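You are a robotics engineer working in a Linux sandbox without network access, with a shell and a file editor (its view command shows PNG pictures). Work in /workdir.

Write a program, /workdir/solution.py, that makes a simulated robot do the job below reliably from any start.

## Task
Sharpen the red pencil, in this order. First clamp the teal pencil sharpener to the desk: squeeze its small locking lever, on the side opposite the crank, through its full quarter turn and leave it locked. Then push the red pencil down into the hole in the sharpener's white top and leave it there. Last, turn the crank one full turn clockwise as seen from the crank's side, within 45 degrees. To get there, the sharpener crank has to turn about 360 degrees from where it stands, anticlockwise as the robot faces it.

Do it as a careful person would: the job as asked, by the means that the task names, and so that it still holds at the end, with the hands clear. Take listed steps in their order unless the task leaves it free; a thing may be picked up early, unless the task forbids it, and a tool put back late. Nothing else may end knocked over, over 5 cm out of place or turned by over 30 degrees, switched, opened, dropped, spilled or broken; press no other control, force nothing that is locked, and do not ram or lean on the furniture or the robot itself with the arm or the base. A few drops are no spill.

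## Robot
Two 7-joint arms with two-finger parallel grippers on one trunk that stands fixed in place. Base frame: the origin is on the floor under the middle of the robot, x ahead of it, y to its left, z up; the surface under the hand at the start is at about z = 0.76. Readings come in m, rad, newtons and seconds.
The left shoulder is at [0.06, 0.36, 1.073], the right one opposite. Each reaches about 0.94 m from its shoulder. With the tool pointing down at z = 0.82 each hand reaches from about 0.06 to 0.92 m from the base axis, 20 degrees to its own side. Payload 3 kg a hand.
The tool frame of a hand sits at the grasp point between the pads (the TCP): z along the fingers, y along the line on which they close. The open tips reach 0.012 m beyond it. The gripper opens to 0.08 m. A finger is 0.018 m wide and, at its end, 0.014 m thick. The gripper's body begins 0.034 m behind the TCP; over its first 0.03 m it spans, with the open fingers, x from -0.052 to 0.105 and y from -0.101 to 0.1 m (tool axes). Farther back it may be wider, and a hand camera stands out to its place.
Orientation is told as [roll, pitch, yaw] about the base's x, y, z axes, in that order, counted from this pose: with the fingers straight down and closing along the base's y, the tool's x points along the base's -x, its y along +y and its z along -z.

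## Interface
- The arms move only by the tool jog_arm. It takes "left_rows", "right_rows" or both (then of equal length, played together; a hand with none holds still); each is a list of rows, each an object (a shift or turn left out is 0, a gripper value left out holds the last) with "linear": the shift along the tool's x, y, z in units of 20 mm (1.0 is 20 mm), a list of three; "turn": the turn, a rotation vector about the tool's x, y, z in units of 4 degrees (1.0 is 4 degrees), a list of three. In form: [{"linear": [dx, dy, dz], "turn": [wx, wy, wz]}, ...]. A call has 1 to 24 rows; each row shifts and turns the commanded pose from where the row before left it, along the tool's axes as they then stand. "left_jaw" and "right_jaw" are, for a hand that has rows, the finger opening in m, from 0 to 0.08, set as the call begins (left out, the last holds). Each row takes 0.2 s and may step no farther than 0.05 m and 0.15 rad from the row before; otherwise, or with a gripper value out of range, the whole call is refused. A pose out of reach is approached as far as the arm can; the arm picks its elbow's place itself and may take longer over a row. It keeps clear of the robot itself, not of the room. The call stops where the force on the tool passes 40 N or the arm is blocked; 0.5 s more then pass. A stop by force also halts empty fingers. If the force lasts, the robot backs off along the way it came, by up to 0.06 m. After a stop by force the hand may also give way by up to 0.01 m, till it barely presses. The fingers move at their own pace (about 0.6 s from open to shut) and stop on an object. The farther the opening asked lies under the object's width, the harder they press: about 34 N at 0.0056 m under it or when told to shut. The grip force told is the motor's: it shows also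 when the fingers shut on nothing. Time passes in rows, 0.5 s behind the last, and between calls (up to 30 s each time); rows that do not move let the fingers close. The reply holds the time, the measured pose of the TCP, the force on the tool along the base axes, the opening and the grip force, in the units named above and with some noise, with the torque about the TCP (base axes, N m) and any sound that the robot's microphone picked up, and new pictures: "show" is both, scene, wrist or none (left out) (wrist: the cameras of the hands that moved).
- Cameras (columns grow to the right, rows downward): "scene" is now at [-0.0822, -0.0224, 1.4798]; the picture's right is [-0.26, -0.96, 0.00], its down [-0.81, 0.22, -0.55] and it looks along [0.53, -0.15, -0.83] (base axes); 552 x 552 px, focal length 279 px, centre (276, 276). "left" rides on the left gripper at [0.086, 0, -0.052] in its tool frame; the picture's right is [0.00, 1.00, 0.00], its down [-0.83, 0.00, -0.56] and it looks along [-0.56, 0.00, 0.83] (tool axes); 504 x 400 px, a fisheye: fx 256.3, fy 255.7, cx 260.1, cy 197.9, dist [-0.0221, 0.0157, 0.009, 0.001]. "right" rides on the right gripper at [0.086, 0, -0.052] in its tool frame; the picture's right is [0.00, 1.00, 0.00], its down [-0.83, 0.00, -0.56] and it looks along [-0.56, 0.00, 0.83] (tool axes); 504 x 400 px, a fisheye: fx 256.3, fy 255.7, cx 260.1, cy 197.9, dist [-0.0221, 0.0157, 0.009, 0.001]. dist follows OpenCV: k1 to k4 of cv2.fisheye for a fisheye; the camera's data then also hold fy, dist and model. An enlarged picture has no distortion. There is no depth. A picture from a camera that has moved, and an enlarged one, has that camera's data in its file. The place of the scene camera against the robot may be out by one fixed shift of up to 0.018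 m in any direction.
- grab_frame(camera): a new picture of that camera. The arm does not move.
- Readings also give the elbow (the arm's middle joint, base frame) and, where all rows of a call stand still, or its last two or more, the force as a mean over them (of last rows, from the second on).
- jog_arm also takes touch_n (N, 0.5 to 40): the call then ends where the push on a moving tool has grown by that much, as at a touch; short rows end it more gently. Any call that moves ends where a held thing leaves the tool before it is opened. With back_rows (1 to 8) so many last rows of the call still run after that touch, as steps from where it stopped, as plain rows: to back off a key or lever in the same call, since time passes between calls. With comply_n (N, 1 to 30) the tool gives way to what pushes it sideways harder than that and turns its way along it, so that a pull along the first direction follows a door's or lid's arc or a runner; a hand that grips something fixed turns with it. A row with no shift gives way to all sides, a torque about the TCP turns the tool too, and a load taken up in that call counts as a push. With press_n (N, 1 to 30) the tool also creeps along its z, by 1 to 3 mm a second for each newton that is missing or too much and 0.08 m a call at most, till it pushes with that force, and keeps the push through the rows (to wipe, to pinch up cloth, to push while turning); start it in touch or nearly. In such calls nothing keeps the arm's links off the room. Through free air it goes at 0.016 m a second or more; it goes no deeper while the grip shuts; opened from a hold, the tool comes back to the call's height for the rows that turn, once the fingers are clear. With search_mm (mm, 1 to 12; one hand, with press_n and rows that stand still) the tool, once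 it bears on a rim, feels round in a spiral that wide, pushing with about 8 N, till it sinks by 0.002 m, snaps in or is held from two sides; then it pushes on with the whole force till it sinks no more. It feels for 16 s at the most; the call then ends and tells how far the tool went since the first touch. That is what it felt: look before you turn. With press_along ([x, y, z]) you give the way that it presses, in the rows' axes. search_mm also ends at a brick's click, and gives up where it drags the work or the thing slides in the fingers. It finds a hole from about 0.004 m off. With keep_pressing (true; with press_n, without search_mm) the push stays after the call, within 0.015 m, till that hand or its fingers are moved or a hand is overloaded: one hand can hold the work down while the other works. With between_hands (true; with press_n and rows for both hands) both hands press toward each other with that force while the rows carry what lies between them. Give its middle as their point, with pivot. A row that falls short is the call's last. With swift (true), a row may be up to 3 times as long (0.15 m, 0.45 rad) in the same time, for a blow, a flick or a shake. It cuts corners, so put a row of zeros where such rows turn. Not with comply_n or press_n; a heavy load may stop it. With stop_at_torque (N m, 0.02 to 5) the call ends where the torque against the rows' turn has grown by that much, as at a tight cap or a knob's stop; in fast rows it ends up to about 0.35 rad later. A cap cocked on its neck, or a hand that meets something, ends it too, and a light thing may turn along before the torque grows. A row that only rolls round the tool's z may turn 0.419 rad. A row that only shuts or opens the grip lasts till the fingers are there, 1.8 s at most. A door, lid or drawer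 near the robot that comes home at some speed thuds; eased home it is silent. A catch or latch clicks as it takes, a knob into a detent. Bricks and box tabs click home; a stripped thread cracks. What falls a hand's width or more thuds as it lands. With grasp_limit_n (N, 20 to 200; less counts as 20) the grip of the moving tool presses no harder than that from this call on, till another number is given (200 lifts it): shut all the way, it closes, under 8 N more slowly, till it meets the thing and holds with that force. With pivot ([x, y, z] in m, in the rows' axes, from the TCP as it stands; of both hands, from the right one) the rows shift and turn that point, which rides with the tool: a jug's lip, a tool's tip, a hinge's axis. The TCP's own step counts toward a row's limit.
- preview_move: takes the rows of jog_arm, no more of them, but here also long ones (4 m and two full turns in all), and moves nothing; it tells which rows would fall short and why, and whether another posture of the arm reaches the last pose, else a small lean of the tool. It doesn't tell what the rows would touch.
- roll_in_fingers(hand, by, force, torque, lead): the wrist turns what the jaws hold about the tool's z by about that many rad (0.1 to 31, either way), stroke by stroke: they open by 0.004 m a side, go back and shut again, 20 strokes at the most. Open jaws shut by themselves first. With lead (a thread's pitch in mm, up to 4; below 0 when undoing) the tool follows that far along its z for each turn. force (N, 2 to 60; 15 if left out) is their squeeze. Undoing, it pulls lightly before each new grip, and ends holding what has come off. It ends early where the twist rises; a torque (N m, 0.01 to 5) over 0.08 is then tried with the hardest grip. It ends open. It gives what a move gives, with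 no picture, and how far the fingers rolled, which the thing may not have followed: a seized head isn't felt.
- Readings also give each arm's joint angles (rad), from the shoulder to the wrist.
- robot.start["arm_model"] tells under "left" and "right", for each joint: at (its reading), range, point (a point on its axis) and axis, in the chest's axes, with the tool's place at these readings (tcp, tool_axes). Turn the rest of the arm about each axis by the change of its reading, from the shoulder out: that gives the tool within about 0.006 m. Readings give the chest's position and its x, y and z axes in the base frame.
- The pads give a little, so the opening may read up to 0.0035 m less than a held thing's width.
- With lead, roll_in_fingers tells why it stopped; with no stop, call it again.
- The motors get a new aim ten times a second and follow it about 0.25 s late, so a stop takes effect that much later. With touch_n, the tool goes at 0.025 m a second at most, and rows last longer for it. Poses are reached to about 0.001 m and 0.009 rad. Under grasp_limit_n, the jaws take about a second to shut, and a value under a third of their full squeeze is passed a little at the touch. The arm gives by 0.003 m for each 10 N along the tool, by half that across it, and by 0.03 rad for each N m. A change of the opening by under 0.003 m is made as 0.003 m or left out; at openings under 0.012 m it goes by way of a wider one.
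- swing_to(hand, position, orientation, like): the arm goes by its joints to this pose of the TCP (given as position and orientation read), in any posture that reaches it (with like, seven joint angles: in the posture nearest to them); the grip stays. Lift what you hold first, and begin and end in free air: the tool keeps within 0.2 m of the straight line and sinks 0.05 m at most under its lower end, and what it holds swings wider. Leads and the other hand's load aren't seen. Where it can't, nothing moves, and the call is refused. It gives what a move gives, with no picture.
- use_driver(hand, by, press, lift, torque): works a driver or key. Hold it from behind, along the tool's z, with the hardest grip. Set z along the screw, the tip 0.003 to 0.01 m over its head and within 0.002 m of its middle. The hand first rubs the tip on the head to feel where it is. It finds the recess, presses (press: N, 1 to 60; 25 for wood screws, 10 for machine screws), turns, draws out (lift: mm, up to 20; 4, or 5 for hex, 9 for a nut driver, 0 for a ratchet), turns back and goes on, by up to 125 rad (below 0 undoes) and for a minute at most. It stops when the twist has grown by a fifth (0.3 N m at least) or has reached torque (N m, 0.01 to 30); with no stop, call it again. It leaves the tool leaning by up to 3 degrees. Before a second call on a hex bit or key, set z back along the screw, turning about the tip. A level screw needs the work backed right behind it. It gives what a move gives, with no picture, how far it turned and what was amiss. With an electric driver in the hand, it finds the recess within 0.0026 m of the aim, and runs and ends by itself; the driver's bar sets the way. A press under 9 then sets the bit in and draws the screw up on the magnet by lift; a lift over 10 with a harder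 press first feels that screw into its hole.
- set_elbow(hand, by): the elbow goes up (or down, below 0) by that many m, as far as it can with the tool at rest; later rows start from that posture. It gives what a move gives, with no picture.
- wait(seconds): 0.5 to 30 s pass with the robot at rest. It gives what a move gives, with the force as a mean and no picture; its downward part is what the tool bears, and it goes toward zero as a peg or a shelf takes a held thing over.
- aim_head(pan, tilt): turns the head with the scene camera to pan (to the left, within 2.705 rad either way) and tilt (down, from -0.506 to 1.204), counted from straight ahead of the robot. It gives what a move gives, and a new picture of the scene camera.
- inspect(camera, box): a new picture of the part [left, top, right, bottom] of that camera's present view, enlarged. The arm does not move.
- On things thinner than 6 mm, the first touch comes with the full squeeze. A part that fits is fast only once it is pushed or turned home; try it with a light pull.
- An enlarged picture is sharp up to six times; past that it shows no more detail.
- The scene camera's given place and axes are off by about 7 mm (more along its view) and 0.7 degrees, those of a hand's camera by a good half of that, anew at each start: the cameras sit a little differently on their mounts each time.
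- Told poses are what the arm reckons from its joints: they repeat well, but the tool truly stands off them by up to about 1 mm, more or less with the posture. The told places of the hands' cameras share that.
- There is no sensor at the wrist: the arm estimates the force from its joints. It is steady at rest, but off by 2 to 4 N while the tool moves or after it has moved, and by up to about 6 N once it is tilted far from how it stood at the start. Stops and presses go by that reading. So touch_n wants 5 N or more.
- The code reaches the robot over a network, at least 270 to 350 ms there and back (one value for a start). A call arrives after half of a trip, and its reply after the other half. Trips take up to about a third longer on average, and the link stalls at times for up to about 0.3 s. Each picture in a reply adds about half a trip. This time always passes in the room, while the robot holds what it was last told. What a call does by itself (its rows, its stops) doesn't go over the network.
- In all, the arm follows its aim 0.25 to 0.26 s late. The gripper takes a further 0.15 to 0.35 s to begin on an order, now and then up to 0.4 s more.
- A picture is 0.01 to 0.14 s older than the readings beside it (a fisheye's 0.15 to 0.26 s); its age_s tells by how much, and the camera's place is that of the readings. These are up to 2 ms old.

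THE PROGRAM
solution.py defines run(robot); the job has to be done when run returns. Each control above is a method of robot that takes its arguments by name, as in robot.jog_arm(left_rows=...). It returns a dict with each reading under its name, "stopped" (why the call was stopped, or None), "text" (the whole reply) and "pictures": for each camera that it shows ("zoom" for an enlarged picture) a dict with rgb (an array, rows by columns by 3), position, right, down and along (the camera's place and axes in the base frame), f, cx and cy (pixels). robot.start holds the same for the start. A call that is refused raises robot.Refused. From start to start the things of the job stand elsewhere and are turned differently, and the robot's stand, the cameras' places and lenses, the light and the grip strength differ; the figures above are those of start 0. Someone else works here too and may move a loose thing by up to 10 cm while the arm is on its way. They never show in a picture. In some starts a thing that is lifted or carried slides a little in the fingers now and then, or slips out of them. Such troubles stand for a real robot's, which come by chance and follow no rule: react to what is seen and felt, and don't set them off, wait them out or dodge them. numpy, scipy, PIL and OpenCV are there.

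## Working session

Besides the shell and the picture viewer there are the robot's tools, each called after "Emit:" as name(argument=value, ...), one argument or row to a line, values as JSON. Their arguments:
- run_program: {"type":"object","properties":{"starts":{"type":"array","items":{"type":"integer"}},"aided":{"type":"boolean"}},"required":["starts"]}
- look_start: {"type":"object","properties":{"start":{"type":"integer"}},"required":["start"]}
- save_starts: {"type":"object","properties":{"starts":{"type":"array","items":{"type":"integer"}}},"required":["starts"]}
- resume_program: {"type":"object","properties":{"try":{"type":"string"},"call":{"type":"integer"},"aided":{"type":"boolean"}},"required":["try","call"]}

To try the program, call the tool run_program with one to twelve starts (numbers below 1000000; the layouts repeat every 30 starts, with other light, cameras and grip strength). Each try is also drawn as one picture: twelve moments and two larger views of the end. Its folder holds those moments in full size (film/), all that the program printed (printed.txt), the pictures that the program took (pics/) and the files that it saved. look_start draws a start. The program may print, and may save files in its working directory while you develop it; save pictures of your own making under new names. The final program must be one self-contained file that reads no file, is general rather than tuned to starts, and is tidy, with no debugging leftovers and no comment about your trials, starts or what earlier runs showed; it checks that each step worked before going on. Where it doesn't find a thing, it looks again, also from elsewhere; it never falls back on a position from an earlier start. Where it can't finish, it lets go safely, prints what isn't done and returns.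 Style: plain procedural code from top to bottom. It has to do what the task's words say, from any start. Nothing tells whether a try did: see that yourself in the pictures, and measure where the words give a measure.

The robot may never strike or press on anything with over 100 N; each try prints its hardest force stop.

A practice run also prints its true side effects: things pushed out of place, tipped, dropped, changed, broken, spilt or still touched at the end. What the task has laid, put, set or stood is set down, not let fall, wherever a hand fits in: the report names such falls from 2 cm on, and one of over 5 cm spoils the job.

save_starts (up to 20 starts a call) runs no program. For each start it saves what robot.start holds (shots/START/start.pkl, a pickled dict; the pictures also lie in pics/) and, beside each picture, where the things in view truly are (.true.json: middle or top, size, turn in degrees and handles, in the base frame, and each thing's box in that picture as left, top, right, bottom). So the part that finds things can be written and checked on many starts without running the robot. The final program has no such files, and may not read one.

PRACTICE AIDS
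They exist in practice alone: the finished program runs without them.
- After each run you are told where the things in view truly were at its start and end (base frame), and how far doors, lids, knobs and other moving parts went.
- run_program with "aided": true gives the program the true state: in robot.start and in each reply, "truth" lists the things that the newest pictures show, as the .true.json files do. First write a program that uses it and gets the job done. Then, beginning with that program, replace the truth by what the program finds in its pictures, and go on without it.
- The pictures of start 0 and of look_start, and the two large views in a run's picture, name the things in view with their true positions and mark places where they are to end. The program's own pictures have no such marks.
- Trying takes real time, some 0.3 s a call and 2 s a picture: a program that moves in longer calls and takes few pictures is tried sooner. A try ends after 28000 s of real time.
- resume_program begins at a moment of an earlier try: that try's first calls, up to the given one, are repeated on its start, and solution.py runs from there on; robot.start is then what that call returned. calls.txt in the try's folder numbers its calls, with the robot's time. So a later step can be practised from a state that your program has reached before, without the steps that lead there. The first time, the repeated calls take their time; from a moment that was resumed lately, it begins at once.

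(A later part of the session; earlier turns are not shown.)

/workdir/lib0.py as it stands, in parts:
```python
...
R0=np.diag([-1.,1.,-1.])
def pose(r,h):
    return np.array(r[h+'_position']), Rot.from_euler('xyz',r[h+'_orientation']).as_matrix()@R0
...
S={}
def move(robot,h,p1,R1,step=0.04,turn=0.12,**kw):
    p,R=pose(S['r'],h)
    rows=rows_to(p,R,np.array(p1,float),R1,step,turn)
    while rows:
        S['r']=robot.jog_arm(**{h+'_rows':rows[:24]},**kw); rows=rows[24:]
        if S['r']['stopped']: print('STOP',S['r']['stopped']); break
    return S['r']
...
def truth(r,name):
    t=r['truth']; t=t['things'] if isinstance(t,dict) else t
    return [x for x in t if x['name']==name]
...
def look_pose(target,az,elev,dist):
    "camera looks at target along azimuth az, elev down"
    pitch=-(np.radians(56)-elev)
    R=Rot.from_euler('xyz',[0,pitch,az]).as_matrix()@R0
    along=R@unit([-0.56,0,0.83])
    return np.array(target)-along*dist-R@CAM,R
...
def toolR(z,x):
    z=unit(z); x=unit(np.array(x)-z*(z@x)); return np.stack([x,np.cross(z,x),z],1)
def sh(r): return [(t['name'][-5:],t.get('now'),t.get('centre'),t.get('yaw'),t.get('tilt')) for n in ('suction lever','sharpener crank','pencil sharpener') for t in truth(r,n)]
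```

Emit:
resume_program(
  try="runs/006_start4",
  call=39,
  aided=true,
)

```text
start 4: the program ran to its end; ended at 119 s after 31 calls; force stops 0; side effects: sharpener is still touched; picture: runs/008_start4/film.png
truly, at the start (base frame, m): suction lever middle [0.6, 0.195, 0.803], turned to 0.0 degrees (shut 0.0, open 90.0); coloured pencil middle [0.423, 0.178, 0.763], turned 107.0 degrees; sharpener hole top [0.6, 0.15, 0.845], turned 0.0 degrees; sharpener crank middle [0.6, 0.098, 0.851], turned to 0.0 degrees (shut 0.0, open 360.0); the mystery of the old mill cover middle [0.462, 0.518, 0.804], turned to -0.0 degrees (shut 0.0, open 178.0); paperback book middle [0.462, 0.518, 0.799], turned -49.0 degrees; hattie and the kite cover middle [0.46, 0.516, 0.794], turned to -0.0 degrees (shut 0.0, open 178.0); paperback book middle [0.46, 0.516, 0.787], turned -49.0 degrees; paperback book middle [0.46, 0.516, 0.778], turned -49.0 degrees; puzzle club cover middle [0.459, 0.515, 0.775], turned to -0.0 degrees (shut 0.0, open 178.0); paperback book middle [0.459, 0.515, 0.772], turned -48.0 degrees; the lilac summer cover middle [0.458, 0.514, 0.769], turned to -0.0 degrees (shut 0.0, open 178.0); tied bunch of flowers middle [0.326, 0.708, 0.993], turned 0.0 degrees; paperback book middle [0.457, 0.514, 0.764], turned -49.0 degrees; scribbled card middle [0.6, 0.31, 0.76], its own corners [[0.544, 0.359, 0.76], [0.583, 0.238, 0.76], [0.656, 0.261, 0.76], [0.617, 0.382, 0.76]], 100% lying open; pencil sharpener middle [0.6, 0.15, 0.82], turned 0.0 degrees
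truly, at the end (base frame, m): suction lever middle [0.602, 0.196, 0.782], turned to 90.0 degrees (shut 0.0, open 90.0); coloured pencil middle [0.423, 0.178, 0.763], turned 107.0 degrees; sharpener hole top [0.623, 0.151, 0.845], turned 0.0 degrees; sharpener crank middle [0.622, 0.099, 0.851], turned to -1.0 degrees (shut 0.0, open 360.0); pencil sharpener middle [0.623, 0.151, 0.82], turned 0.0 degrees; shavings tray middle [0.608, 0.152, 0.79], turned 0.0 degrees; scribbled card middle [0.6, 0.31, 0.76], its own corners [[0.544, 0.359, 0.76], [0.583, 0.238, 0.76], [0.656, 0.261, 0.76], [0.617, 0.382, 0.76]], 100% lying open; desk lamp middle [0.865, 0.075, 0.988], turned -20.0 degrees; dial middle [0.74, -0.11, 0.808], turned to 0.0 degrees (shut 0.0, open 355.0); reading timer middle [0.74, -0.11, 0.777], turned -90.0 degrees; desk lamp switch middle [0.934, 0.126, 0.782], slid to -0.0 (shut 0.0, open 0.002); rubber stamp middle [0.67, -0.22, 0.799], turned -78.0 degrees; hattie and the kite cover middle [0.46, 0.516, 0.794], turned to -0.0 degrees (shut 0.0, open 178.0); the mystery of the old mill cover middle [0.462, 0.518, 0.804], turned to -0.0 degrees (shut 0.0, open 178.0); paperback book middle [0.462, 0.518, 0.799], turned -49.0 degrees; paperback book middle [0.46, 0.516, 0.787], turned -49.0 degrees
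truly, parts that move: suction lever turns from 0 (shut) to 90 (open) degrees: 0 at the start, 0 to 90 on the way, 90 at the end; sharpener crank turns from 0 (shut) to 360 (open) degrees: 0 at the start, -1 to 0 on the way, -1 at the end; the mystery of the old mill cover turns from 0 (shut) to 178 (open) degrees: -0 at the start, -0 to -0 on the way, -0 at the end; hattie and the kite cover turns from 0 (shut) to 178 (open) degrees: -0 at the start, -0 to -0 on the way, -0 at the end; puzzle club cover turns from 0 (shut) to 178 (open) degrees: -0 at the start, -0 to -0 on the way, -0 at the end; the lilac summer cover turns from 0 (shut) to 178 (open) degrees: -0 at the start, -0 to -0 on the way, -0 at the end; dial turns from 0 (shut) to 355 (open) degrees: 0 at the start, 0 to 0 on the way, 0 at the end; desk lamp switch slides from 0 (shut) to 2 (open) mm: -0 at the start, -0 to -0 on the way, -0 at the end
[('lever', 90.0, [0.577, 0.196, 0.782], None, None), ('crank', 0.0, [0.599, 0.1, 0.851], None, None), ('pener', None, [0.599, 0.152, 0.82], 0.0, 0)]
-0.05 [0.0, 1.7, -0.6] ('pener', None, [0.599, 0.152, 0.82], 0.0, 0)
-0.047 [-5.9, 2.8, -0.2] ('pener', None, [0.599, 0.152, 0.82], 0.0, 0)
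-0.044 [-16.0, 2.5, -0.7] ('pener', None, [0.599, 0.152, 0.82], 0.0, 0)
-0.041 [-34.2, 2.1, 0.1] ('pener', None, [0.599, 0.152, 0.82], 0.0, 0)
-0.038 [-31.9, 1.9, 1.2] ('pener', None, [0.611, 0.152, 0.82], 0.0, 0)
-0.035 [-26.3, 3.0, 0.5] ('pener', None, [0.616, 0.151, 0.82], 0.0, 0)
-0.032 [-27.1, 3.4, -0.2] ('pener', None, [0.617, 0.151, 0.82], 0.0, 0)
-0.029 [-32.2, 3.7, 0.3] ('pener', None, [0.617, 0.151, 0.82], 0.0, 0)
-0.026 [-28.7, 3.8, 1.8] ('pener', None, [0.623, 0.151, 0.82], 0.0, 0)
```

```bash
cd /workdir; cat lib0.py > solution.py; cat >> solution.py <<'E'
def run(robot):
    S['r']=robot.start
    c=np.array([0.599,0.152,0]); u=np.array([0,-1.,0]); F=np.stack([u,np.cross([0,0,1],u),[0,0,1]],1)
    h='left'
    p,R=look_pose(c+F@[0.03,0,0.83],np.radians(-35),np.radians(40),0.35)
    r=move(robot,h,[0.45,0.3,1.1],R); r=move(robot,h,p,R)
    h='right'; t=np.radians(30)
    R=F@toolR([-np.sin(t),0,-np.cos(t)],[1,0,0])
    P=lambda a:c+F@[0.066,0.036*np.sin(a),0.828+0.036*np.cos(a)]
    r=move(robot,h,P(0)+F@[0.12,0,0.12],R,right_jaw=0.03)
    r=move(robot,h,P(0)-0.05*R[:,2],R)
    r=move(robot,h,P(0)-0.003*R[:,2],R,step=0.01)
    r=robot.jog_arm(right_rows=[{}]*2,right_jaw=0.0,grasp_limit_n=20,show='wrist'); S['r']=r; print(r['right_grip_width'],r['right_grasp_force'])
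    for a in range(15,165,15):
        r=move(robot,h,P(np.radians(a))-0.003*R[:,2],R,step=0.004,show='wrist'); w=r['right_grip_width']
        f=F.T@r['right_contact_force']; tq=F.T@r['right_ft_torque']
        r=robot.grab_frame(camera='left');print(a,f.round(0),tq.round(1),w,[t['now'] for t in truth(r,'sharpener crank')],sh(r)[-1][2:],sh(r)[0][1])
    r=robot.jog_arm(right_rows=[{}]*2,right_jaw=0.04); S['r']=r
    r=robot.wait(seconds=3);r=robot.grab_frame(camera='left');print(sh(r))
E
```

```text
(no output)
```

Emit:
resume_program(
  try="runs/006_start4",
  call=39,
  aided=true,
)

```text
start 4: the program ran to its end; ended at 119 s after 29 calls; force stops 0; side effects: none; picture: runs/009_start4/film.png
truly, at the start (base frame, m): suction lever middle [0.6, 0.195, 0.803], turned to 0.0 degrees (shut 0.0, open 90.0); coloured pencil middle [0.423, 0.178, 0.763], turned 107.0 degrees; sharpener hole top [0.6, 0.15, 0.845], turned 0.0 degrees; sharpener crank middle [0.6, 0.098, 0.851], turned to 0.0 degrees (shut 0.0, open 360.0); the mystery of the old mill cover middle [0.462, 0.518, 0.804], turned to -0.0 degrees (shut 0.0, open 178.0); paperback book middle [0.462, 0.518, 0.799], turned -49.0 degrees; hattie and the kite cover middle [0.46, 0.516, 0.794], turned to -0.0 degrees (shut 0.0, open 178.0); paperback book middle [0.46, 0.516, 0.787], turned -49.0 degrees; paperback book middle [0.46, 0.516, 0.778], turned -49.0 degrees; puzzle club cover middle [0.459, 0.515, 0.775], turned to -0.0 degrees (shut 0.0, open 178.0); paperback book middle [0.459, 0.515, 0.772], turned -48.0 degrees; the lilac summer cover middle [0.458, 0.514, 0.769], turned to -0.0 degrees (shut 0.0, open 178.0); tied bunch of flowers middle [0.326, 0.708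, 0.993], turned 0.0 degrees; paperback book middle [0.457, 0.514, 0.764], turned -49.0 degrees; scribbled card middle [0.6, 0.31, 0.76], its own corners [[0.544, 0.359, 0.76], [0.583, 0.238, 0.76], [0.656, 0.261, 0.76], [0.617, 0.382, 0.76]], 100% lying open; pencil sharpener middle [0.6, 0.15, 0.82], turned 0.0 degrees
truly, at the end (base frame, m): suction lever middle [0.578, 0.196, 0.782], turned to 90.0 degrees (shut 0.0, open 90.0); coloured pencil middle [0.423, 0.178, 0.763], turned 107.0 degrees; sharpener hole top [0.598, 0.151, 0.845], turned -1.0 degrees; sharpener crank middle [0.608, 0.099, 0.809], turned to 149.3 degrees (shut 0.0, open 360.0); shavings tray middle [0.587, 0.151, 0.789], turned -1.0 degrees; pencil sharpener middle [0.598, 0.151, 0.82], turned -1.0 degrees; scribbled card middle [0.6, 0.31, 0.76], its own corners [[0.544, 0.359, 0.76], [0.583, 0.238, 0.76], [0.656, 0.261, 0.76], [0.617, 0.382, 0.76]], 100% lying open; dial middle [0.74, -0.11, 0.808], turned to 0.0 degrees (shut 0.0, open 355.0); desk lamp middle [0.865, 0.075, 0.988], turned -20.0 degrees; rubber stamp middle [0.67, -0.22, 0.799], turned -78.0 degrees; desk lamp switch middle [0.934, 0.126, 0.782], slid to -0.0 (shut 0.0, open 0.002); sponge middle [0.86, -0.13, 0.776]; the mystery of the old mill cover middle [0.462, 0.518, 0.804], turned to -0.0 degrees (shut 0.0, open 178.0); paperback book middle [0.462, 0.518, 0.799], turned -49.0 degrees; hattie and the kite cover middle [0.46, 0.516, 0.794], turned to -0.0 degrees (shut 0.0, open 178.0); paperback book middle [0.46, 0.516, 0.787], turned -49.0 degrees
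truly, parts that move: suction lever turns from 0 (shut) to 90 (open) degrees: 0 at the start, 0 to 90 on the way, 90 at the end; sharpener crank turns from 0 (shut) to 360 (open) degrees: 0 at the start, -0.3 to 149.3 on the way, 149.3 at the end; the mystery of the old mill cover turns from 0 (shut) to 178 (open) degrees: -0 at the start, -0 to -0 on the way, -0 at the end; hattie and the kite cover turns from 0 (shut) to 178 (open) degrees: -0 at the start, -0 to -0 on the way, -0 at the end; puzzle club cover turns from 0 (shut) to 178 (open) degrees: -0 at the start, -0 to -0 on the way, -0 at the end; the lilac summer cover turns from 0 (shut) to 178 (open) degrees: -0 at the start, -0 to -0 on the way, -0 at the end; dial turns from 0 (shut) to 355 (open) degrees: 0 at the start, 0 to 0 on the way, 0 at the end; desk lamp switch slides from 0 (shut) to 2 (open) mm: -0 at the start, -0 to -0 on the way, -0 at the end
0.0135 17.5
15 [ 0. -2.  4.] [ 0.1 -0.2  0.2] 0.0135 [12.8] ([0.599, 0.152, 0.82], 0.0, 0) 90.0
30 [ 1. -3.  4.] [ 0.2 -0.   0.2] 0.0135 [30.0] ([0.599, 0.152, 0.82], 0.0, 0) 90.0
45 [-1. -4.  3.] [0.2 0.  0. ] 0.0135 [44.2] ([0.599, 0.152, 0.82], 0.0, 0) 90.0
60 [-1. -3.  4.] [ 0.  -0.2  0.2] 0.0135 [59.1] ([0.599, 0.152, 0.82], 0.0, 0) 90.0
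75 [-2. -4.  5.] [ 0.1 -0.2  0.3] 0.0135 [71.8] ([0.599, 0.152, 0.82], 0.0, 0) 90.0
90 [-2. -4.  7.] [-0.  -0.1  0.3] 0.0135 [86.1] ([0.599, 0.152, 0.82], 0.0, 0) 90.0
105 [-5.  3.  6.] [-0.1 -0.   0.4] 0.0135 [97.0] ([0.599, 0.152, 0.82], 0.0, 0) 90.0
120 [-7. 10.  4.] [ 0.  -0.   0.3] 0.0137 [111.8] ([0.599, 0.152, 0.82], 0.0, 0) 90.0
135 [-5. 15.  1.] [-0.3 -0.1  0.3] 0.0137 [124.6] ([0.598, 0.151, 0.82], -1.0, 0) 90.0
150 [ 0.  9. -2.] [-0.1  0.1  0. ] 0.0135 [149.3] ([0.598, 0.151, 0.82], -1.0, 0) 90.0
[('lever', 90.0, [0.578, 0.196, 0.782], None, None), ('crank', 149.3, [0.608, 0.099, 0.809], None, None), ('pener', None, [0.598, 0.151, 0.82], -1.0, 0)]
```

```bash
cd /workdir; ls; cat lib0.py > solution.py; cat >> solution.py <<'E'
def run(robot):
    S['r']=robot.start
    c=np.array([0.599,0.152,0]); u=np.array([0,-1.,0]); F=np.stack([u,np.cross([0,0,1],u),[0,0,1]],1)
    p,Rr=look_pose(c+[0,0,0.82],np.radians(60),np.radians(40),0.38)
    r=move(robot,'right',p,Rr,show='both')
    h='left'
    move(robot,h,[0.45,0.2,1.0],R0,left_jaw=0.0)
    R=toolR([1,0,-1],[-1,0,0])
    def probe(tag):
        move(robot,h,c+[-0.1,0.0,0.92],R)
        move(robot,h,c+[-0.055,0.0,0.835],R,step=0.01)
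        move(robot,h,c+[-0.044,0.0,0.835],R,step=0.002)
        r=robot.wait(seconds=3); f=r['left_contact_force']
        r=robot.grab_frame(camera='right');print(tag,f,sh(r)[-1])
        move(robot,h,c+[-0.1,0.0,0.92],R,step=0.01)
    probe('first')
    for i in range(5): robot.wait(seconds=30)
    probe('after wait')
    move(robot,h,c+[0,0.0,0.92],R)
    r=move(robot,h,c+[0,0.0,0.88],R,step=0.002,touch_n=17); r=robot.wait(seconds=30); print(r['left_contact_force'])
    move(robot,h,c+[0,0.0,0.92],R)
    probe('after press')
E
```

```text
lib0.py
meas.py
meas2.py
mont.py
mp.py
pics
runs
shots
solution.py
start0
tab.py
v
zm.py
```

Emit:
resume_program(
  try="runs/006_start4",
  call=39,
  aided=true,
)

```text
start 4: the program ran to its end; ended at 317 s after 29 calls; force stops 0; side effects: none; picture: runs/010_start4/film.png
truly, at the start (base frame, m): suction lever middle [0.6, 0.195, 0.803], turned to 0.0 degrees (shut 0.0, open 90.0); coloured pencil middle [0.423, 0.178, 0.763], turned 107.0 degrees; sharpener hole top [0.6, 0.15, 0.845], turned 0.0 degrees; sharpener crank middle [0.6, 0.098, 0.851], turned to 0.0 degrees (shut 0.0, open 360.0); the mystery of the old mill cover middle [0.462, 0.518, 0.804], turned to -0.0 degrees (shut 0.0, open 178.0); paperback book middle [0.462, 0.518, 0.799], turned -49.0 degrees; hattie and the kite cover middle [0.46, 0.516, 0.794], turned to -0.0 degrees (shut 0.0, open 178.0); paperback book middle [0.46, 0.516, 0.787], turned -49.0 degrees; paperback book middle [0.46, 0.516, 0.778], turned -49.0 degrees; puzzle club cover middle [0.459, 0.515, 0.775], turned to -0.0 degrees (shut 0.0, open 178.0); paperback book middle [0.459, 0.515, 0.772], turned -48.0 degrees; the lilac summer cover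 middle [0.458, 0.514, 0.769], turned to -0.0 degrees (shut 0.0, open 178.0); tied bunch of flowers middle [0.326, 0.708, 0.993], turned 0.0 degrees; paperback book middle [0.457, 0.514, 0.764], turned -49.0 degrees; scribbled card middle [0.6, 0.31, 0.76], its own corners [[0.544, 0.359, 0.76], [0.583, 0.238, 0.76], [0.656, 0.261, 0.76], [0.617, 0.382, 0.76]], 100% lying open; pencil sharpener middle [0.6, 0.15, 0.82], turned 0.0 degrees
truly, at the end (base frame, m): suction lever middle [0.578, 0.196, 0.782], turned to 90.0 degrees (shut 0.0, open 90.0); coloured pencil middle [0.423, 0.178, 0.763], turned 107.0 degrees; sharpener hole top [0.599, 0.152, 0.845], turned 0.0 degrees; sharpener crank middle [0.6, 0.1, 0.851], turned to 0.0 degrees (shut 0.0, open 360.0); pencil sharpener middle [0.599, 0.152, 0.82], turned 0.0 degrees; shavings tray middle [0.589, 0.151, 0.789], turned 0.0 degrees; scribbled card middle [0.6, 0.31, 0.76], its own corners [[0.544, 0.359, 0.76], [0.583, 0.238, 0.76], [0.656, 0.261, 0.76], [0.617, 0.382, 0.76]], 100% lying open; dial middle [0.74, -0.11, 0.808], turned to 0.0 degrees (shut 0.0, open 355.0); rubber stamp middle [0.67, -0.22, 0.799], turned -78.0 degrees; reading timer middle [0.74, -0.11, 0.777], turned -90.0 degrees; desk lamp middle [0.865, 0.075, 0.988], turned -20.0 degrees; the mystery of the old mill cover middle [0.462, 0.518, 0.804], turned to -0.0 degrees (shut 0.0, open 178.0); reading record card middle [0.56, -0.295, 0.76], turned -90.0 degrees
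truly, parts that move: suction lever turns from 0 (shut) to 90 (open) degrees: 0 at the start, 0 to 90 on the way, 90 at the end; sharpener crank turns from 0 (shut) to 360 (open) degrees: 0 at the start, 0 to 0 on the way, 0 at the end; the mystery of the old mill cover turns from 0 (shut) to 178 (open) degrees: -0 at the start, -0 to -0 on the way, -0 at the end; hattie and the kite cover turns from 0 (shut) to 178 (open) degrees: -0 at the start, -0 to -0 on the way, -0 at the end; puzzle club cover turns from 0 (shut) to 178 (open) degrees: -0 at the start, -0 to -0 on the way, -0 at the end; the lilac summer cover turns from 0 (shut) to 178 (open) degrees: -0 at the start, -0 to -0 on the way, -0 at the end; dial turns from 0 (shut) to 355 (open) degrees: 0 at the start, 0 to 0 on the way, 0 at the end; desk lamp switch slides from 0 (shut) to 2 (open) mm: -0 at the start, -0 to -0 on the way, -0 at the end
first [-14.7, 2.5, -1.0] ('pener', None, [0.599, 0.152, 0.82], 0.0, 0)
after wait [-14.4, 2.1, 1.2] ('pener', None, [0.599, 0.152, 0.82], 0.0, 0)
STOP stopped in row 18 (left hand): the force on the tool changed by as much as was asked; the commanded pose now lies on the row's line, as far along as the tool got
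[-3.7, 3.2, 1.1]
after press [-12.6, 2.6, -0.6] ('pener', None, [0.599, 0.152, 0.82], 0.0, 0)
```

```bash
cd /workdir; mkdir -p src; cat > src/00_head.py <<'E'
"""Clamp the pencil sharpener, put the red pencil in and turn the crank once.

The sharpener's frame has its origin under the middle of its foot, x toward the
crank and z up. Poses are 4 x 4 matrices in the base frame unless said otherwise.
"""
import itertools

import cv2
import numpy as np
from scipy.optimize import least_squares
from scipy.spatial.transform import Rotation

SIDE = {"left": 1.0, "right": -1.0}
OTHER = {"left": "right", "right": "left"}
X, Y, Z = np.eye(3)
DEG = np.pi / 180
FINGERS_DOWN = np.diag([-1.0, 1.0, -1.0, 1.0])
DESK_Z = 0.76
CAMERA_AT = np.array([0.086, 0.0, -0.052])
CAMERA_DIP = 56 * DEG

HOLE_MOUTH = np.array([0.0, 0.0, 0.12])
HOLE_DEPTH = 0.035
LEVER_HUB = np.array([-0.049, 0.0, 0.022])
LEVER_ARM = 0.032
CRANK_HUB = np.array([0.059, 0.0, 0.068])
CRANK_ARM = 0.036
PENCIL_LENGTH = 0.148

# Solids are given as middle, half sizes and the axis that they are round about (None for a box).
FOOT = ((0, 0, 0.003), (0.052, 0.052, 0.003), 2)
BODY = ((0, 0, 0.046), (0.031, 0.0345, 0.040), None)
CAP = ((0, 0, 0.098), (0.031, 0.031, 0.013), 2)
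CROWN = ((0, 0, 0.115), (0.023, 0.023, 0.005), 2)
KNOB = ((0, -0.042, 0.032), (0.006, 0.008, 0.006), 1)
TAB = ((-0.049, 0, 0.054), (0.008, 0.003, 0.008), None)
SHAFT = ((0.038, 0, 0.068), (0.007, 0.007, 0.007), 0)
WEB = ((0.043, 0, 0.086), (0.0015, 0.005, 0.023), None)
HANDLE = ((0.059, 0, 0.104), (0.015, 0.007, 0.007), 0)
STANDING_PENCIL = ((0, 0, 0.18), (0.01, 0.01, 0.06), 2)
HOUSING = [FOOT, BODY, CAP, CROWN, KNOB, SHAFT]
HAND = [
    ((0, 0, -0.071), (0.019, 0.102, 0.037), None),
    ((-0.041, 0, -0.064), (0.011, 0.018, 0.019), None),
    ((0.092, 0, -0.068), (0.018, 0.013, 0.018), None),
    ((0.05, 0, -0.081), (0.03, 0.005, 0.012), None),
    ((0, 0, -0.135), (0.046, 0.046, 0.03), 2),
    ((0, 0, -0.127), (0.02, 0.1, 0.02), None),
]


class Unfinished(Exception):
    """The job can't be taken any further."""


E
cat > src/10_geo.py <<'E'
# ---------------------------------------------------------------- geometry

def unit(v):
    return v / np.linalg.norm(v, axis=-1, keepdims=True)


def shift(by):
    by = np.asarray(by, float)
    out = np.tile(np.eye(4), by.shape[:-1] + (1, 1))
    out[..., :3, 3] = by
    return out


def turn(rotvec, about=(0, 0, 0)):
    rotvec = np.asarray(rotvec, float)
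    out = shift(np.zeros_like(rotvec))
    out[..., :3, :3] = Rotation.from_rotvec(rotvec.reshape(-1, 3)).as_matrix().reshape(rotvec.shape + (3,))
    return shift(about) @ out @ shift(-np.asarray(about, float))


def rotvec_of(pose):
    return Rotation.from_matrix(pose[..., :3, :3].reshape(-1, 3, 3)).as_rotvec().reshape(pose.shape[:-2] + (3,))


def place(pose, points):
    return np.asarray(points, float) @ np.swapaxes(pose[..., :3, :3], -1, -2) + (
        pose[..., None, :3, 3] if np.ndim(points) > 1 else pose[..., :3, 3])


def moved_to(pose, position):
    return shift(position - pose[..., :3, 3]) @ pose


def between(start, end, part):
    """The pose that lies the given part of the way from start to end."""
    swing = turn(rotvec_of(np.linalg.inv(start) @ end) * part)
    return shift((end[..., :3, 3] - start[..., :3, 3]) * part) @ start @ swing


def fingers(opening):
    return [solid for side in (-1, 1) for solid in (
        ((0, side * (opening / 2 + 0.007), 0.002), (0.009, 0.007, 0.010), None),
        ((0, side * (opening / 2 + 0.016), -0.022), (0.011, 0.010, 0.012), None))]


def skin(solids, spacing):
    """Points spread over the surfaces of the solids."""
    points = []
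    for middle, half, axis in solids:
        grid = np.array(list(itertools.product(*[np.linspace(-1, 1, 2 + int(2 * h / spacing)) for h in half])))
        grid = grid[np.abs(grid).max(axis=1) == 1]
        if axis is not None:
            across = np.arange(3) != axis
            grid[:, across] /= np.maximum(np.linalg.norm(grid[:, across], axis=1, keepdims=True), 1)
        points.append(grid * half + middle)
    return np.concatenate(points)


def distance_to(solids, points):
    """The signed distance from each point to the nearest of the solids."""
    nearest = np.inf
    for middle, half, axis in solids:
        off = [np.abs(points[..., k] - middle[k]) for k in range(3)]
        if axis is None:
            out = [off[k] - half[k] for k in range(3)]
        else:
            out = [off[axis] - half[axis], np.hypot(off[axis - 1], off[axis - 2]) - half[axis - 1]]
        outside = np.sqrt(sum(np.maximum(d, 0) ** 2 for d in out))
        nearest = np.minimum(nearest, outside + np.minimum(np.maximum.reduce(out), 0))
    return nearest


E
cat > an0.py <<'E'
import pickle,json,numpy as np
def layout(s):
    T={}
    for c in ['scene','left','right']:
        for t in json.load(open(f'/workdir/shots/{s}/pics/000_{c}.true.json'))['things']:
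            T.setdefault(t['name'],[]).append(t)
    c=np.array(T['sharpener hole'][0]['top']); yaw=np.radians(T['sharpener hole'][0]['yaw']-90)
    off=np.array(T['scribbled card'][0]['centre'])-[0.6,0.26,0.76] if 'scribbled card' in T else np.array(T['rubber stamp'][0]['centre'])-[0.67,-0.27,0.799]
    pen=[t for t in T['coloured pencil'] if not(t['yaw']==90 and t['centre'][1]<-0.33)][0]
    return c,yaw,off,np.array(pen['centre']),np.radians(pen['yaw'])
def start(s): return pickle.load(open(f'/workdir/shots/{s}/start.pkl','rb'))
def seg(P,a,b):
    a=np.array(a);b=np.array(b);t=np.clip((P-a)@(b-a)/((b-a)@(b-a)),0,1);return np.linalg.norm(P-a-t[...,None]*(b-a),axis=-1)
def room(P,off,distance_to):
    P=P-off
    def cyl(x,y,r,top): return distance_to([((x,y,0.76),(r,r,top-0.76),2)],P)
    return {'timer':cyl(.74,-.16,.032,.823),'stamp':cyl(.67,-.27,.03,.838),'sponge':cyl(.86,-.18,.06,.792),
     'lamp':np.minimum.reduce([cyl(.9,.12,.085,.785),seg(P,(.9,.12,.78),(.912,.163,1.03))-.012,seg(P,(.912,.163,1.03),(.83,-.05,1.19))-.01,
        seg(P,(.826,-.055,1.19),(.82,-.08,1.13))-.035, distance_to([((.82,-.095,1.10),(.072,.072,.025),2)],P)]),
     'books':cyl(.462,.468,.12,.806),'flowers':np.minimum(cyl(.326,.658,.06,.95),distance_to([((.326,.658,1.08),(.19,.105,.13),None)],P)),'box':cyl(.7,-.6,.09,.87),'pens':cyl(.93,-.28,.05,.95),'wall':0.96-P[...,0]}
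if __name__=='__main__':
    for s in range(30):
        c,yaw,off,p,py=layout(s); print(s,(c-off)[:2].round(3),off[:2].round(2),round((np.degrees(yaw)+180)%360-180))
E
python3 an0.py | column -c 200
```

```text
bash: column: command not found
Exception ignored on flushing sys.stdout:
BrokenPipeError: [Errno 32] Broken pipe
```

```bash
cd /workdir; cat > src/20_plan.py <<'E'
# ---------------------------------------------------------------- choosing arm poses

def arm_chain(s, hand, joints):
    """The joints' points and axes and the tool's pose at these joint angles."""
    model = s["arms"][hand]
    frame = s["chest"] @ shift(np.zeros(joints.shape[:-1] + (3,)))
    points, axes = [], []
    for k, (point, axis) in enumerate(zip(model["point"], model["axis"])):
        points.append(place(frame, point))
        axes.append(frame[..., :3, :3] @ axis)
        frame = frame @ turn(np.multiply.outer(joints[..., k] - model["at"][k], axis), point)
    tool = shift(model["tcp"])
    tool[:3, :3] = np.transpose(model["tool_axes"])
    return np.stack(points, -2), np.stack(axes, -2), frame @ tool


def arm_balls(s, hand, joints):
    """Middles of balls of BALL radius that cover the arm from the elbow to the flange."""
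    points, axes, tool = arm_chain(s, hand, joints)
    elbow, wrist = points[..., 3, :], points[..., 4, :]
    plate = -SIDE[hand] * 0.07 * axes[..., 5, :]
    balls = [place(tool, (0, 0, -0.17)), place(tool, (0, 0, -0.215)), wrist, wrist + plate]
    balls += [wrist + (elbow - wrist) * part + plate * bulge
              for part, bulge in ((0.25, 1), (0.5, 0.7), (0.5, 0), (0.75, 0), (1, 0.8), (1, -0.8))]
    return np.stack(balls, -2)


def follow(s, hand, paths):
    """Joint angles along each path, elbow up, from the present ones; and how far each pose is missed."""
    low, high = np.transpose(s["arms"][hand]["range"])
    joints = np.tile(s["now"][hand + "_joint angles"], (len(paths), 1))
    angles, misses = [], []
    for goal in np.swapaxes(paths, 0, 1):
        for _ in range(6):
            points, axes, tool = arm_chain(s, hand, joints)
            error = np.concatenate([goal[:, :3, 3] - tool[:, :3, 3], 0.2 * rotvec_of(goal @ np.linalg.inv(tool))], 1)
            jac = np.concatenate([np.cross(axes, tool[:, None, :3, 3] - points), 0.2 * axes], 2)
            drift = -0.3 * joints * (np.arange(7) == 2)
            pull = np.linalg.solve(np.swapaxes(jac, 1, 2) @ jac + 1e-4 * np.eye(6),
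                                   (error - np.einsum("nj,njk->nk", drift, jac))[..., None])
            joints = np.clip(joints + np.clip((jac @ pull)[..., 0] + drift, -0.4, 0.4), low, high)
        angles.append(joints)
        misses.append(np.linalg.norm(error, axis=1))
    return np.stack(angles, 1), np.stack(misses, 1)


def lack(value, wanted, least):
    """0 where the value is as wanted, 1 where it is down to the least that will do."""
    return (np.maximum(wanted - value, 0) / (wanted - least)) ** 2


def body_gap(tool, balls, other_tool, other_balls):
    """The gap between two arms, given their tools' poses and their balls."""
    solids = HAND + fingers(0.04)
    relative = np.linalg.inv(other_tool) @ tool
    gaps = [distance_to(solids, place(relative, skin(solids, 0.04))),
            distance_to(solids, place(np.linalg.inv(other_tool), balls)) - BALL,
            distance_to(solids, place(np.linalg.inv(tool), other_balls)) - BALL,
            np.linalg.norm(balls[..., None, :] - other_balls[..., None, :, :], axis=-1).min(-1) - 2 * BALL]
    return np.min([gap.min(-1) for gap in gaps], axis=0)


def rate(s, hand, paths, solids, carried=()):
    """The cost of each path, under about 1 where it is safe, and the joint angles along it.

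    It counts reach, joint limits, the sharpener's solids, the desk and the other arm. Beside and
    behind the sharpener the desk is taken to be cluttered, so low hands and high wrists cost there.
    """
    joints, miss = follow(s, hand, paths)
    low, high = np.transpose(s["arms"][hand]["range"])
    balls = arm_balls(s, hand, joints)
    points = place(paths, skin(HAND + list(carried), 0.016))
    other = OTHER[hand]
    other_balls = arm_balls(s, other, np.array(s["now"][other + "_joint angles"]))
    inward = np.linalg.inv(s["sharpener"])
    middle = s["sharpener"][:3, 3]
    clutter = np.maximum(points[..., 2] - DESK_Z - 0.06, np.maximum(
        0.075 - np.linalg.norm(points[..., :2] - middle[:2], axis=-1), middle[0] - points[..., 0]))
    costs = [lack(-miss, -0.001, -0.004),
             lack(np.minimum(joints - low, high - joints).min(-1), 0.45, 0.08),
             lack(joints[..., 3], 1.2, 0.55),
             lack(distance_to(solids, place(inward, points)).min(-1), 0.014, 0.002),
             lack(distance_to(solids, place(inward, balls)).min(-1) - BALL, 0.03, 0.005),
             lack(points[..., 2].min(-1) - DESK_Z, 0.035, 0.008),
             lack(balls[..., 2].min(-1) - BALL - DESK_Z, 0.15, 0.06),
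             lack(body_gap(paths, balls, tool_pose(s, other), other_balls), 0.06, 0.015),
             lack(clutter.min(-1), 0.015, -0.035),
             lack(np.maximum(0.69 - balls[..., 0], 1.02 - balls[..., 2]).min(-1), 0.02, -0.04),
             lack(0.52 - np.abs(balls[..., 1]).max(-1), 0.08, -0.04)]
    s["costs"] = np.array([cost.max(1) for cost in costs])
    return sum(cost.max(1) for cost in costs), joints


def travel(hand, start, goals):
    """Paths to the goals on which the wrist goes straight and the hand spins the way its last joint allows."""
    def split(pose):
        lean = pose @ FINGERS_DOWN
        spin = np.arctan2(lean[..., 1, 0] - lean[..., 0, 1], lean[..., 0, 0] + lean[..., 1, 1])
        spin = SIDE[hand] * ((SIDE[hand] * spin + 265 * DEG) % (2 * np.pi) - 265 * DEG)
        spin = np.multiply.outer(spin, Z)
        return np.concatenate([place(pose, WRIST_AT), rotvec_of(lean @ turn(-spin)), spin], -1)[..., None, :]

    mix = split(start) + (split(goals) - split(start)) * np.linspace(0.125, 1, 8)[:, None]
    return shift(mix[..., :3]) @ turn(mix[..., 3:6]) @ turn(mix[..., 6:]) @ FINGERS_DOWN @ shift(-WRIST_AT)


def routes(s, hand, works):
    """Each series of poses with ways that lead to it from where the hand is: over the top and round the side."""
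    paths = []
    for offset in (0.07 * Z, 0.03 * Z + 0.12 * SIDE[hand] * Y):
        way = [shift(offset * part) @ works[:, :1] for part in (2 / 3, 1 / 3)]
        paths.append(np.concatenate([travel(hand, tool_pose(s, hand), shift(offset) @ works[:, 0])] + way + [works], 1))
    return np.concatenate(paths)


def leaning(roll, pitch, yaw):
    """Tool poses for all mixes of these degrees: fingers down, pitched, spun, then rolled about x."""
    roll, pitch, yaw = np.transpose(list(itertools.product(roll, pitch, yaw)))[..., None] * DEG
    return turn(roll * X) @ turn(yaw * Z) @ turn(pitch * Y) @ FINGERS_DOWN


def hold_paths(s):
    """Ways to take the sharpener by its cap: poised, then round the cap."""
    grips = s["sharpener"] @ shift((0, 0, 0.101)) @ leaning([0], [-60, -45, -30, -15, 15, 30], range(0, 360, 20))
    return np.stack([grips @ shift(-back * Z) for back in (0.065, 0.04, 0.02, 0)], 1)


def lever_path(tool):
    """In the sharpener's frame: shut fingers come down beside the lever's tab and push it over."""
    tip = np.array([0, 0, 0.012])
    points = place(tool, skin(fingers(0), 0.002) - tip)
    poses = []
    for angle in np.linspace(0, 90, 7) * DEG:
        lever = turn(angle * X)
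        local = place(np.linalg.inv(lever), points)
        reach = -local[(np.abs(local[:, 0]) < 0.008) & (np.abs(local[:, 2]) < 0.008), 1].min()
        poses.append(shift(LEVER_HUB + place(lever, (-0.002, 0.003 + reach, LEVER_ARM))) @ tool @ shift(-tip))
    beside = shift(0.008 * Y) @ poses[0]
    return np.array([shift(0.03 * Z - 0.015 * X) @ beside, beside] + poses)


def lever_paths(s):
    return s["sharpener"] @ np.array([lever_path(tool) for tool in leaning(range(-50, 30, 10), range(-60, -10, 6), [0])])


def stroke_paths(s, angle, sweep):
    """Ways to hold the crank's handle at this angle and turn with it: poses at the start and the end."""
    tools = leaning(range(-60, 70, 10), range(-50, 10, 7), [180])
    grips = shift(place(turn(-angle * X, CRANK_HUB), CRANK_HUB + (0.011, 0, CRANK_ARM))) @ turn(sweep / 2 * X) @ tools
    grips = grips @ shift(-0.003 * Z)
    return s["sharpener"] @ np.stack([grips, turn(-sweep * X, CRANK_HUB) @ grips], 1)


E
sed -i 's/^CAMERA_DIP.*/&\nWRIST_AT = np.array([0.0, 0.0, -0.2])\nBALL = 0.055/' src/00_head.py
cat > an1.py <<'E'
import sys,time
exec(''.join(open(f'/workdir/src/{n}.py').read() for n in ['00_head','10_geo','20_plan']))
from an0 import *
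np.set_printoptions(precision=2,suppress=True,linewidth=200)
def tool_pose(s,h): return arm_chain(s,h,np.array(s['now'][h+'_joint angles']))[2]
def mk(n,pull=0):
    st=start(n); c,yaw,off,pc,py=layout(n)
    s={'arms':st['arm_model'],'chest':shift(st['chest position']),'now':dict(st),'sharpener':shift([c[0]-pull,c[1],0.76])@turn(yaw*Z),'off':off}
    for h in SIDE:
        s['now'][h+'_joint angles']=follow(s,h,np.array([[shift([0.42,0.28*SIDE[h],1.05])@FINGERS_DOWN]*4]))[0][0,-1]
    return s
def true_gap(s,h,path,joints):
    g1=room(place(path,skin(HAND,0.01)),s['off'],distance_to); g2=room(arm_balls(s,h,joints),s['off'],distance_to)
    g={k:min(g1[k].min(),g2[k].min()-BALL) for k in g1}; k=min(g,key=g.get); return f'{k} {g[k]*1000:.0f}'
names='miss lim elb shp shpB desk deskB arm clut lamp side'.split()
def why(s,i): return ' '.join(f'{n}{c:.1f}' for n,c in zip(names,s['costs'][:,i]) if c>0.15)
def desc(s,T):
    z=(np.linalg.inv(s['sharpener'])@T)[:3,2]; return f'b{np.degrees(np.arcsin(abs(z[0]))):.0f} f{np.degrees(np.arctan2(z[1],-z[2])):.0f}'
if __name__=='__main__':
  pull=float(sys.argv[1])
  for n in range(30):
    s=mk(n,pull); t=time.time(); out=[]
    for h in SIDE:
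        P=routes(s,h,lever_paths(s)); c,J=rate(s,h,P,HOUSING); i=c.argmin()
        out.append((c[i],h[0],i//64,desc(s,P[i,-1]),why(s,i),true_gap(s,h,P[i],J[i])))
    o=min(out); line=f'{n:2d} yaw {np.degrees(rotvec_of(s["sharpener"])[2]):4.0f} LEV {o[0]:.1f} '+' '.join(map(str,o[1:]))
    out=[]
    for h in SIDE:
        W=[]
        for k in (0,2.5,5.5,8.5):
            S=stroke_paths(s,k*30*DEG,30*DEG)
            P=np.concatenate([travel(h,tool_pose(s,h),S[:,0])[:,1::2],S[:,:1],S],1)
            J0=follow(s,h,P)[0][:,-2]
            s2=dict(s,now=dict(s['now'])); s2['now'][h+'_joint angles']=J0[len(J0)//2]
            c,J=rate(s2,h,np.concatenate([S[:,:1],S],1)[:,[0,1,2]],HOUSING+[STANDING_PENCIL]); i=c.argmin()
            W.append((c[i],desc(s,S[i,0]),why(s2,i),true_gap(s,h,S[i],J[i])))
        out.append((max(W)[0],h[0],max(W)[1:],min(W,key=lambda w:float(w[3].split()[1]))[3]))
    o=min(out); print(line.ljust(85),f'CRK {o[0]:.1f}',*o[1:],f'{time.time()-t:.0f}s',flush=True)
E
sed -i 's/for _ in range(6):/for _ in range(6 if angles else 12):/' src/20_plan.py; time python3 an1.py 0
```

```text
 0 yaw  -19 LEV 0.2 l 0 b30 f10  stamp 145                                            CRK 2.8 r ('b22 f15', 'shp0.2 shpB1.7 clut0.7', 'timer -2') lamp -13 5s
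 1 yaw -169 LEV 2.9 r 2 b24 f10 shp0.6 clut0.5 lamp1.7 lamp -46                       CRK 0.4 r ('b22 f15', 'shp0.2', 'stamp 57') stamp 37 4s
 2 yaw   83 LEV 0.8 r 0 b30 f10 clut0.6 timer 43                                      CRK 1.2 l ('b29 f15', 'desk0.2 clut0.9', 'lamp 70') lamp 43 4s
 3 yaw   46 LEV 0.6 r 0 b30 f10 clut0.4 timer 59                                      CRK 2.4 l ('b29 f5', 'desk0.8 clut1.1 lamp0.2', 'lamp 62') lamp 49 4s
 4 yaw  -90 LEV 0.4 l 0 b30 f10 clut0.2 books 75                                      CRK 0.9 r ('b22 f15', 'shp0.2 clut0.7', 'lamp 85') lamp 33 4s
 5 yaw -146 LEV 2.0 l 1 b24 f20 shp0.7 clut0.6 lamp0.6 lamp 54                        CRK 0.4 r ('b22 f15', 'shp0.2', 'timer 108') timer 82 4s
 6 yaw   27 LEV 0.3 r 0 b30 f10  timer 120                                            CRK 5.8 l ('b43 f-15', 'elb0.5 desk2.0 deskB0.4 clut1.7 lamp1.1', 'lamp 45') lamp 21 5s
 7 yaw -155 LEV 2.2 l 0 b18 f10 shp1.4 clut0.3 lamp0.5 lamp 62                        CRK 0.3 r ('b22 f15', 'shp0.2', 'timer 160') timer 131 5s
 8 yaw  -81 LEV 0.3 l 0 b30 f10 clut0.2 lamp 99                                       CRK 1.2 r ('b29 f15', 'desk0.2 clut0.9', 'stamp -26') stamp -26 3s
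 9 yaw -160 LEV 2.8 l 2 b30 f20 clut1.0 lamp1.5 lamp 28                               CRK 0.3 r ('b22 f15', 'shp0.2', 'timer 106') stamp 68 4s
10 yaw  -90 LEV 0.4 l 0 b30 f10 clut0.2 lamp 103                                      CRK 0.9 r ('b22 f15', 'shp0.2 clut0.7', 'lamp 59') lamp 30 4s
11 yaw -105 LEV 0.9 l 0 b30 f10 clut0.7 lamp 60                                       CRK 0.9 r ('b22 f15', 'shp0.2 clut0.7', 'timer 9') timer 4 4s
12 yaw -144 LEV 1.5 l 1 b24 f20 shp0.7 clut0.6 lamp0.2 lamp 79                        CRK 0.4 r ('b22 f15', 'shp0.2 clut0.2', 'timer 156') timer 124 4s
13 yaw  175 LEV 2.9 r 1 b30 f-20 shp0.8 clut1.0 lamp1.0 lamp -28                      CRK 0.3 l ('b22 f15', 'shp0.2', 'timer 200') flowers 129 4s
14 yaw  163 LEV 2.9 r 1 b30 f-20 shp0.8 clut1.0 lamp1.0 lamp -16                      CRK 0.3 l ('b22 f15', 'shp0.2', 'timer 198') timer 175 4s
15 yaw  -20 LEV 0.4 l 1 b30 f20  books 168                                            CRK 1.5 l ('b22 f15', 'shp0.2 shpB0.5 clut0.7', 'lamp 42') lamp 14 4s
16 yaw  103 LEV 1.1 r 0 b30 f10 clut0.9 timer 25                                      CRK 0.9 l ('b22 f15', 'shp0.2 clut0.7', 'books 121') lamp 104 4s
17 yaw -173 LEV 2.6 l 2 b30 f10 clut0.9 lamp1.4 lamp 31                               CRK 0.3 r ('b22 f15', 'shp0.2', 'timer 179') stamp 142 4s
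18 yaw  -67 LEV 0.2 l 0 b30 f10  lamp 131                                             CRK 1.4 r ('b29 f15', 'desk0.2 clut1.1', 'timer -9') timer -9 4s
19 yaw  -22 LEV 0.4 l 1 b30 f20  books 131                                            CRK 1.7 l ('b22 f15', 'shp0.2 shpB0.4 clut0.7 lamp0.2', 'lamp 24') lamp 14 4s
20 yaw -147 LEV 2.7 l 2 b30 f20 clut0.9 lamp1.4 lamp 50                               CRK 0.3 r ('b22 f15', 'shp0.2', 'timer 124') timer 94 4s
21 yaw -177 LEV 3.1 l 2 b24 f10 shp0.6 clut0.5 lamp1.9 lamp 16                        CRK 0.3 r ('b22 f15', 'shp0.2', 'books 146') books 115 4s
22 yaw -132 LEV 1.4 l 1 b24 f20 shp0.7 clut0.6 lamp 63                                CRK 0.8 r ('b22 f15', 'shp0.2 clut0.4', 'timer 78') timer 39 4s
23 yaw -125 LEV 1.4 l 1 b24 f20 shp0.7 clut0.6 lamp 74                                CRK 0.9 r ('b22 f15', 'shp0.2 clut0.6', 'timer 58') timer 31 4s
24 yaw  116 LEV 1.5 r 0 b30 f-0 shp0.4 clut0.9 lamp 3                                 CRK 0.9 l ('b22 f15', 'shp0.2 clut0.7', 'books 84') books 78 4s
25 yaw   36 LEV 0.4 r 0 b30 f10 clut0.3 timer 45                                      CRK 4.4 l ('b22 f5', 'elb0.4 shp0.2 shpB1.9 desk0.6 clut1.0 lamp0.3', 'lamp 30') lamp 30 4s
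26 yaw   48 LEV 0.6 r 0 b30 f10 clut0.4 timer 38                                      CRK 1.6 l ('b29 f15', 'desk0.2 clut1.1 lamp0.2', 'lamp 43') lamp 34 4s
27 yaw  -41 LEV 0.3 l 2 b30 f10  books 107                                            CRK 2.6 r ('b29 f15', 'elb0.9 desk0.2 clut1.1 lamp0.3', 'timer -25') lamp -25 4s
28 yaw -105 LEV 0.9 l 0 b30 f10 clut0.7 lamp 86                                       CRK 0.9 r ('b22 f15', 'shp0.2 clut0.7', 'timer 38') timer 38 4s
29 yaw   -1 LEV 0.2 l 0 b30 f10  timer 130                                            CRK 6.6 l ('b15 f5', 'elb0.2 shp1.1 shpB3.4 desk0.4 clut1.3', 'lamp 25') lamp -3 4s
real	2m5.362s
user	1m50.920s
sys	0m11.268s
```

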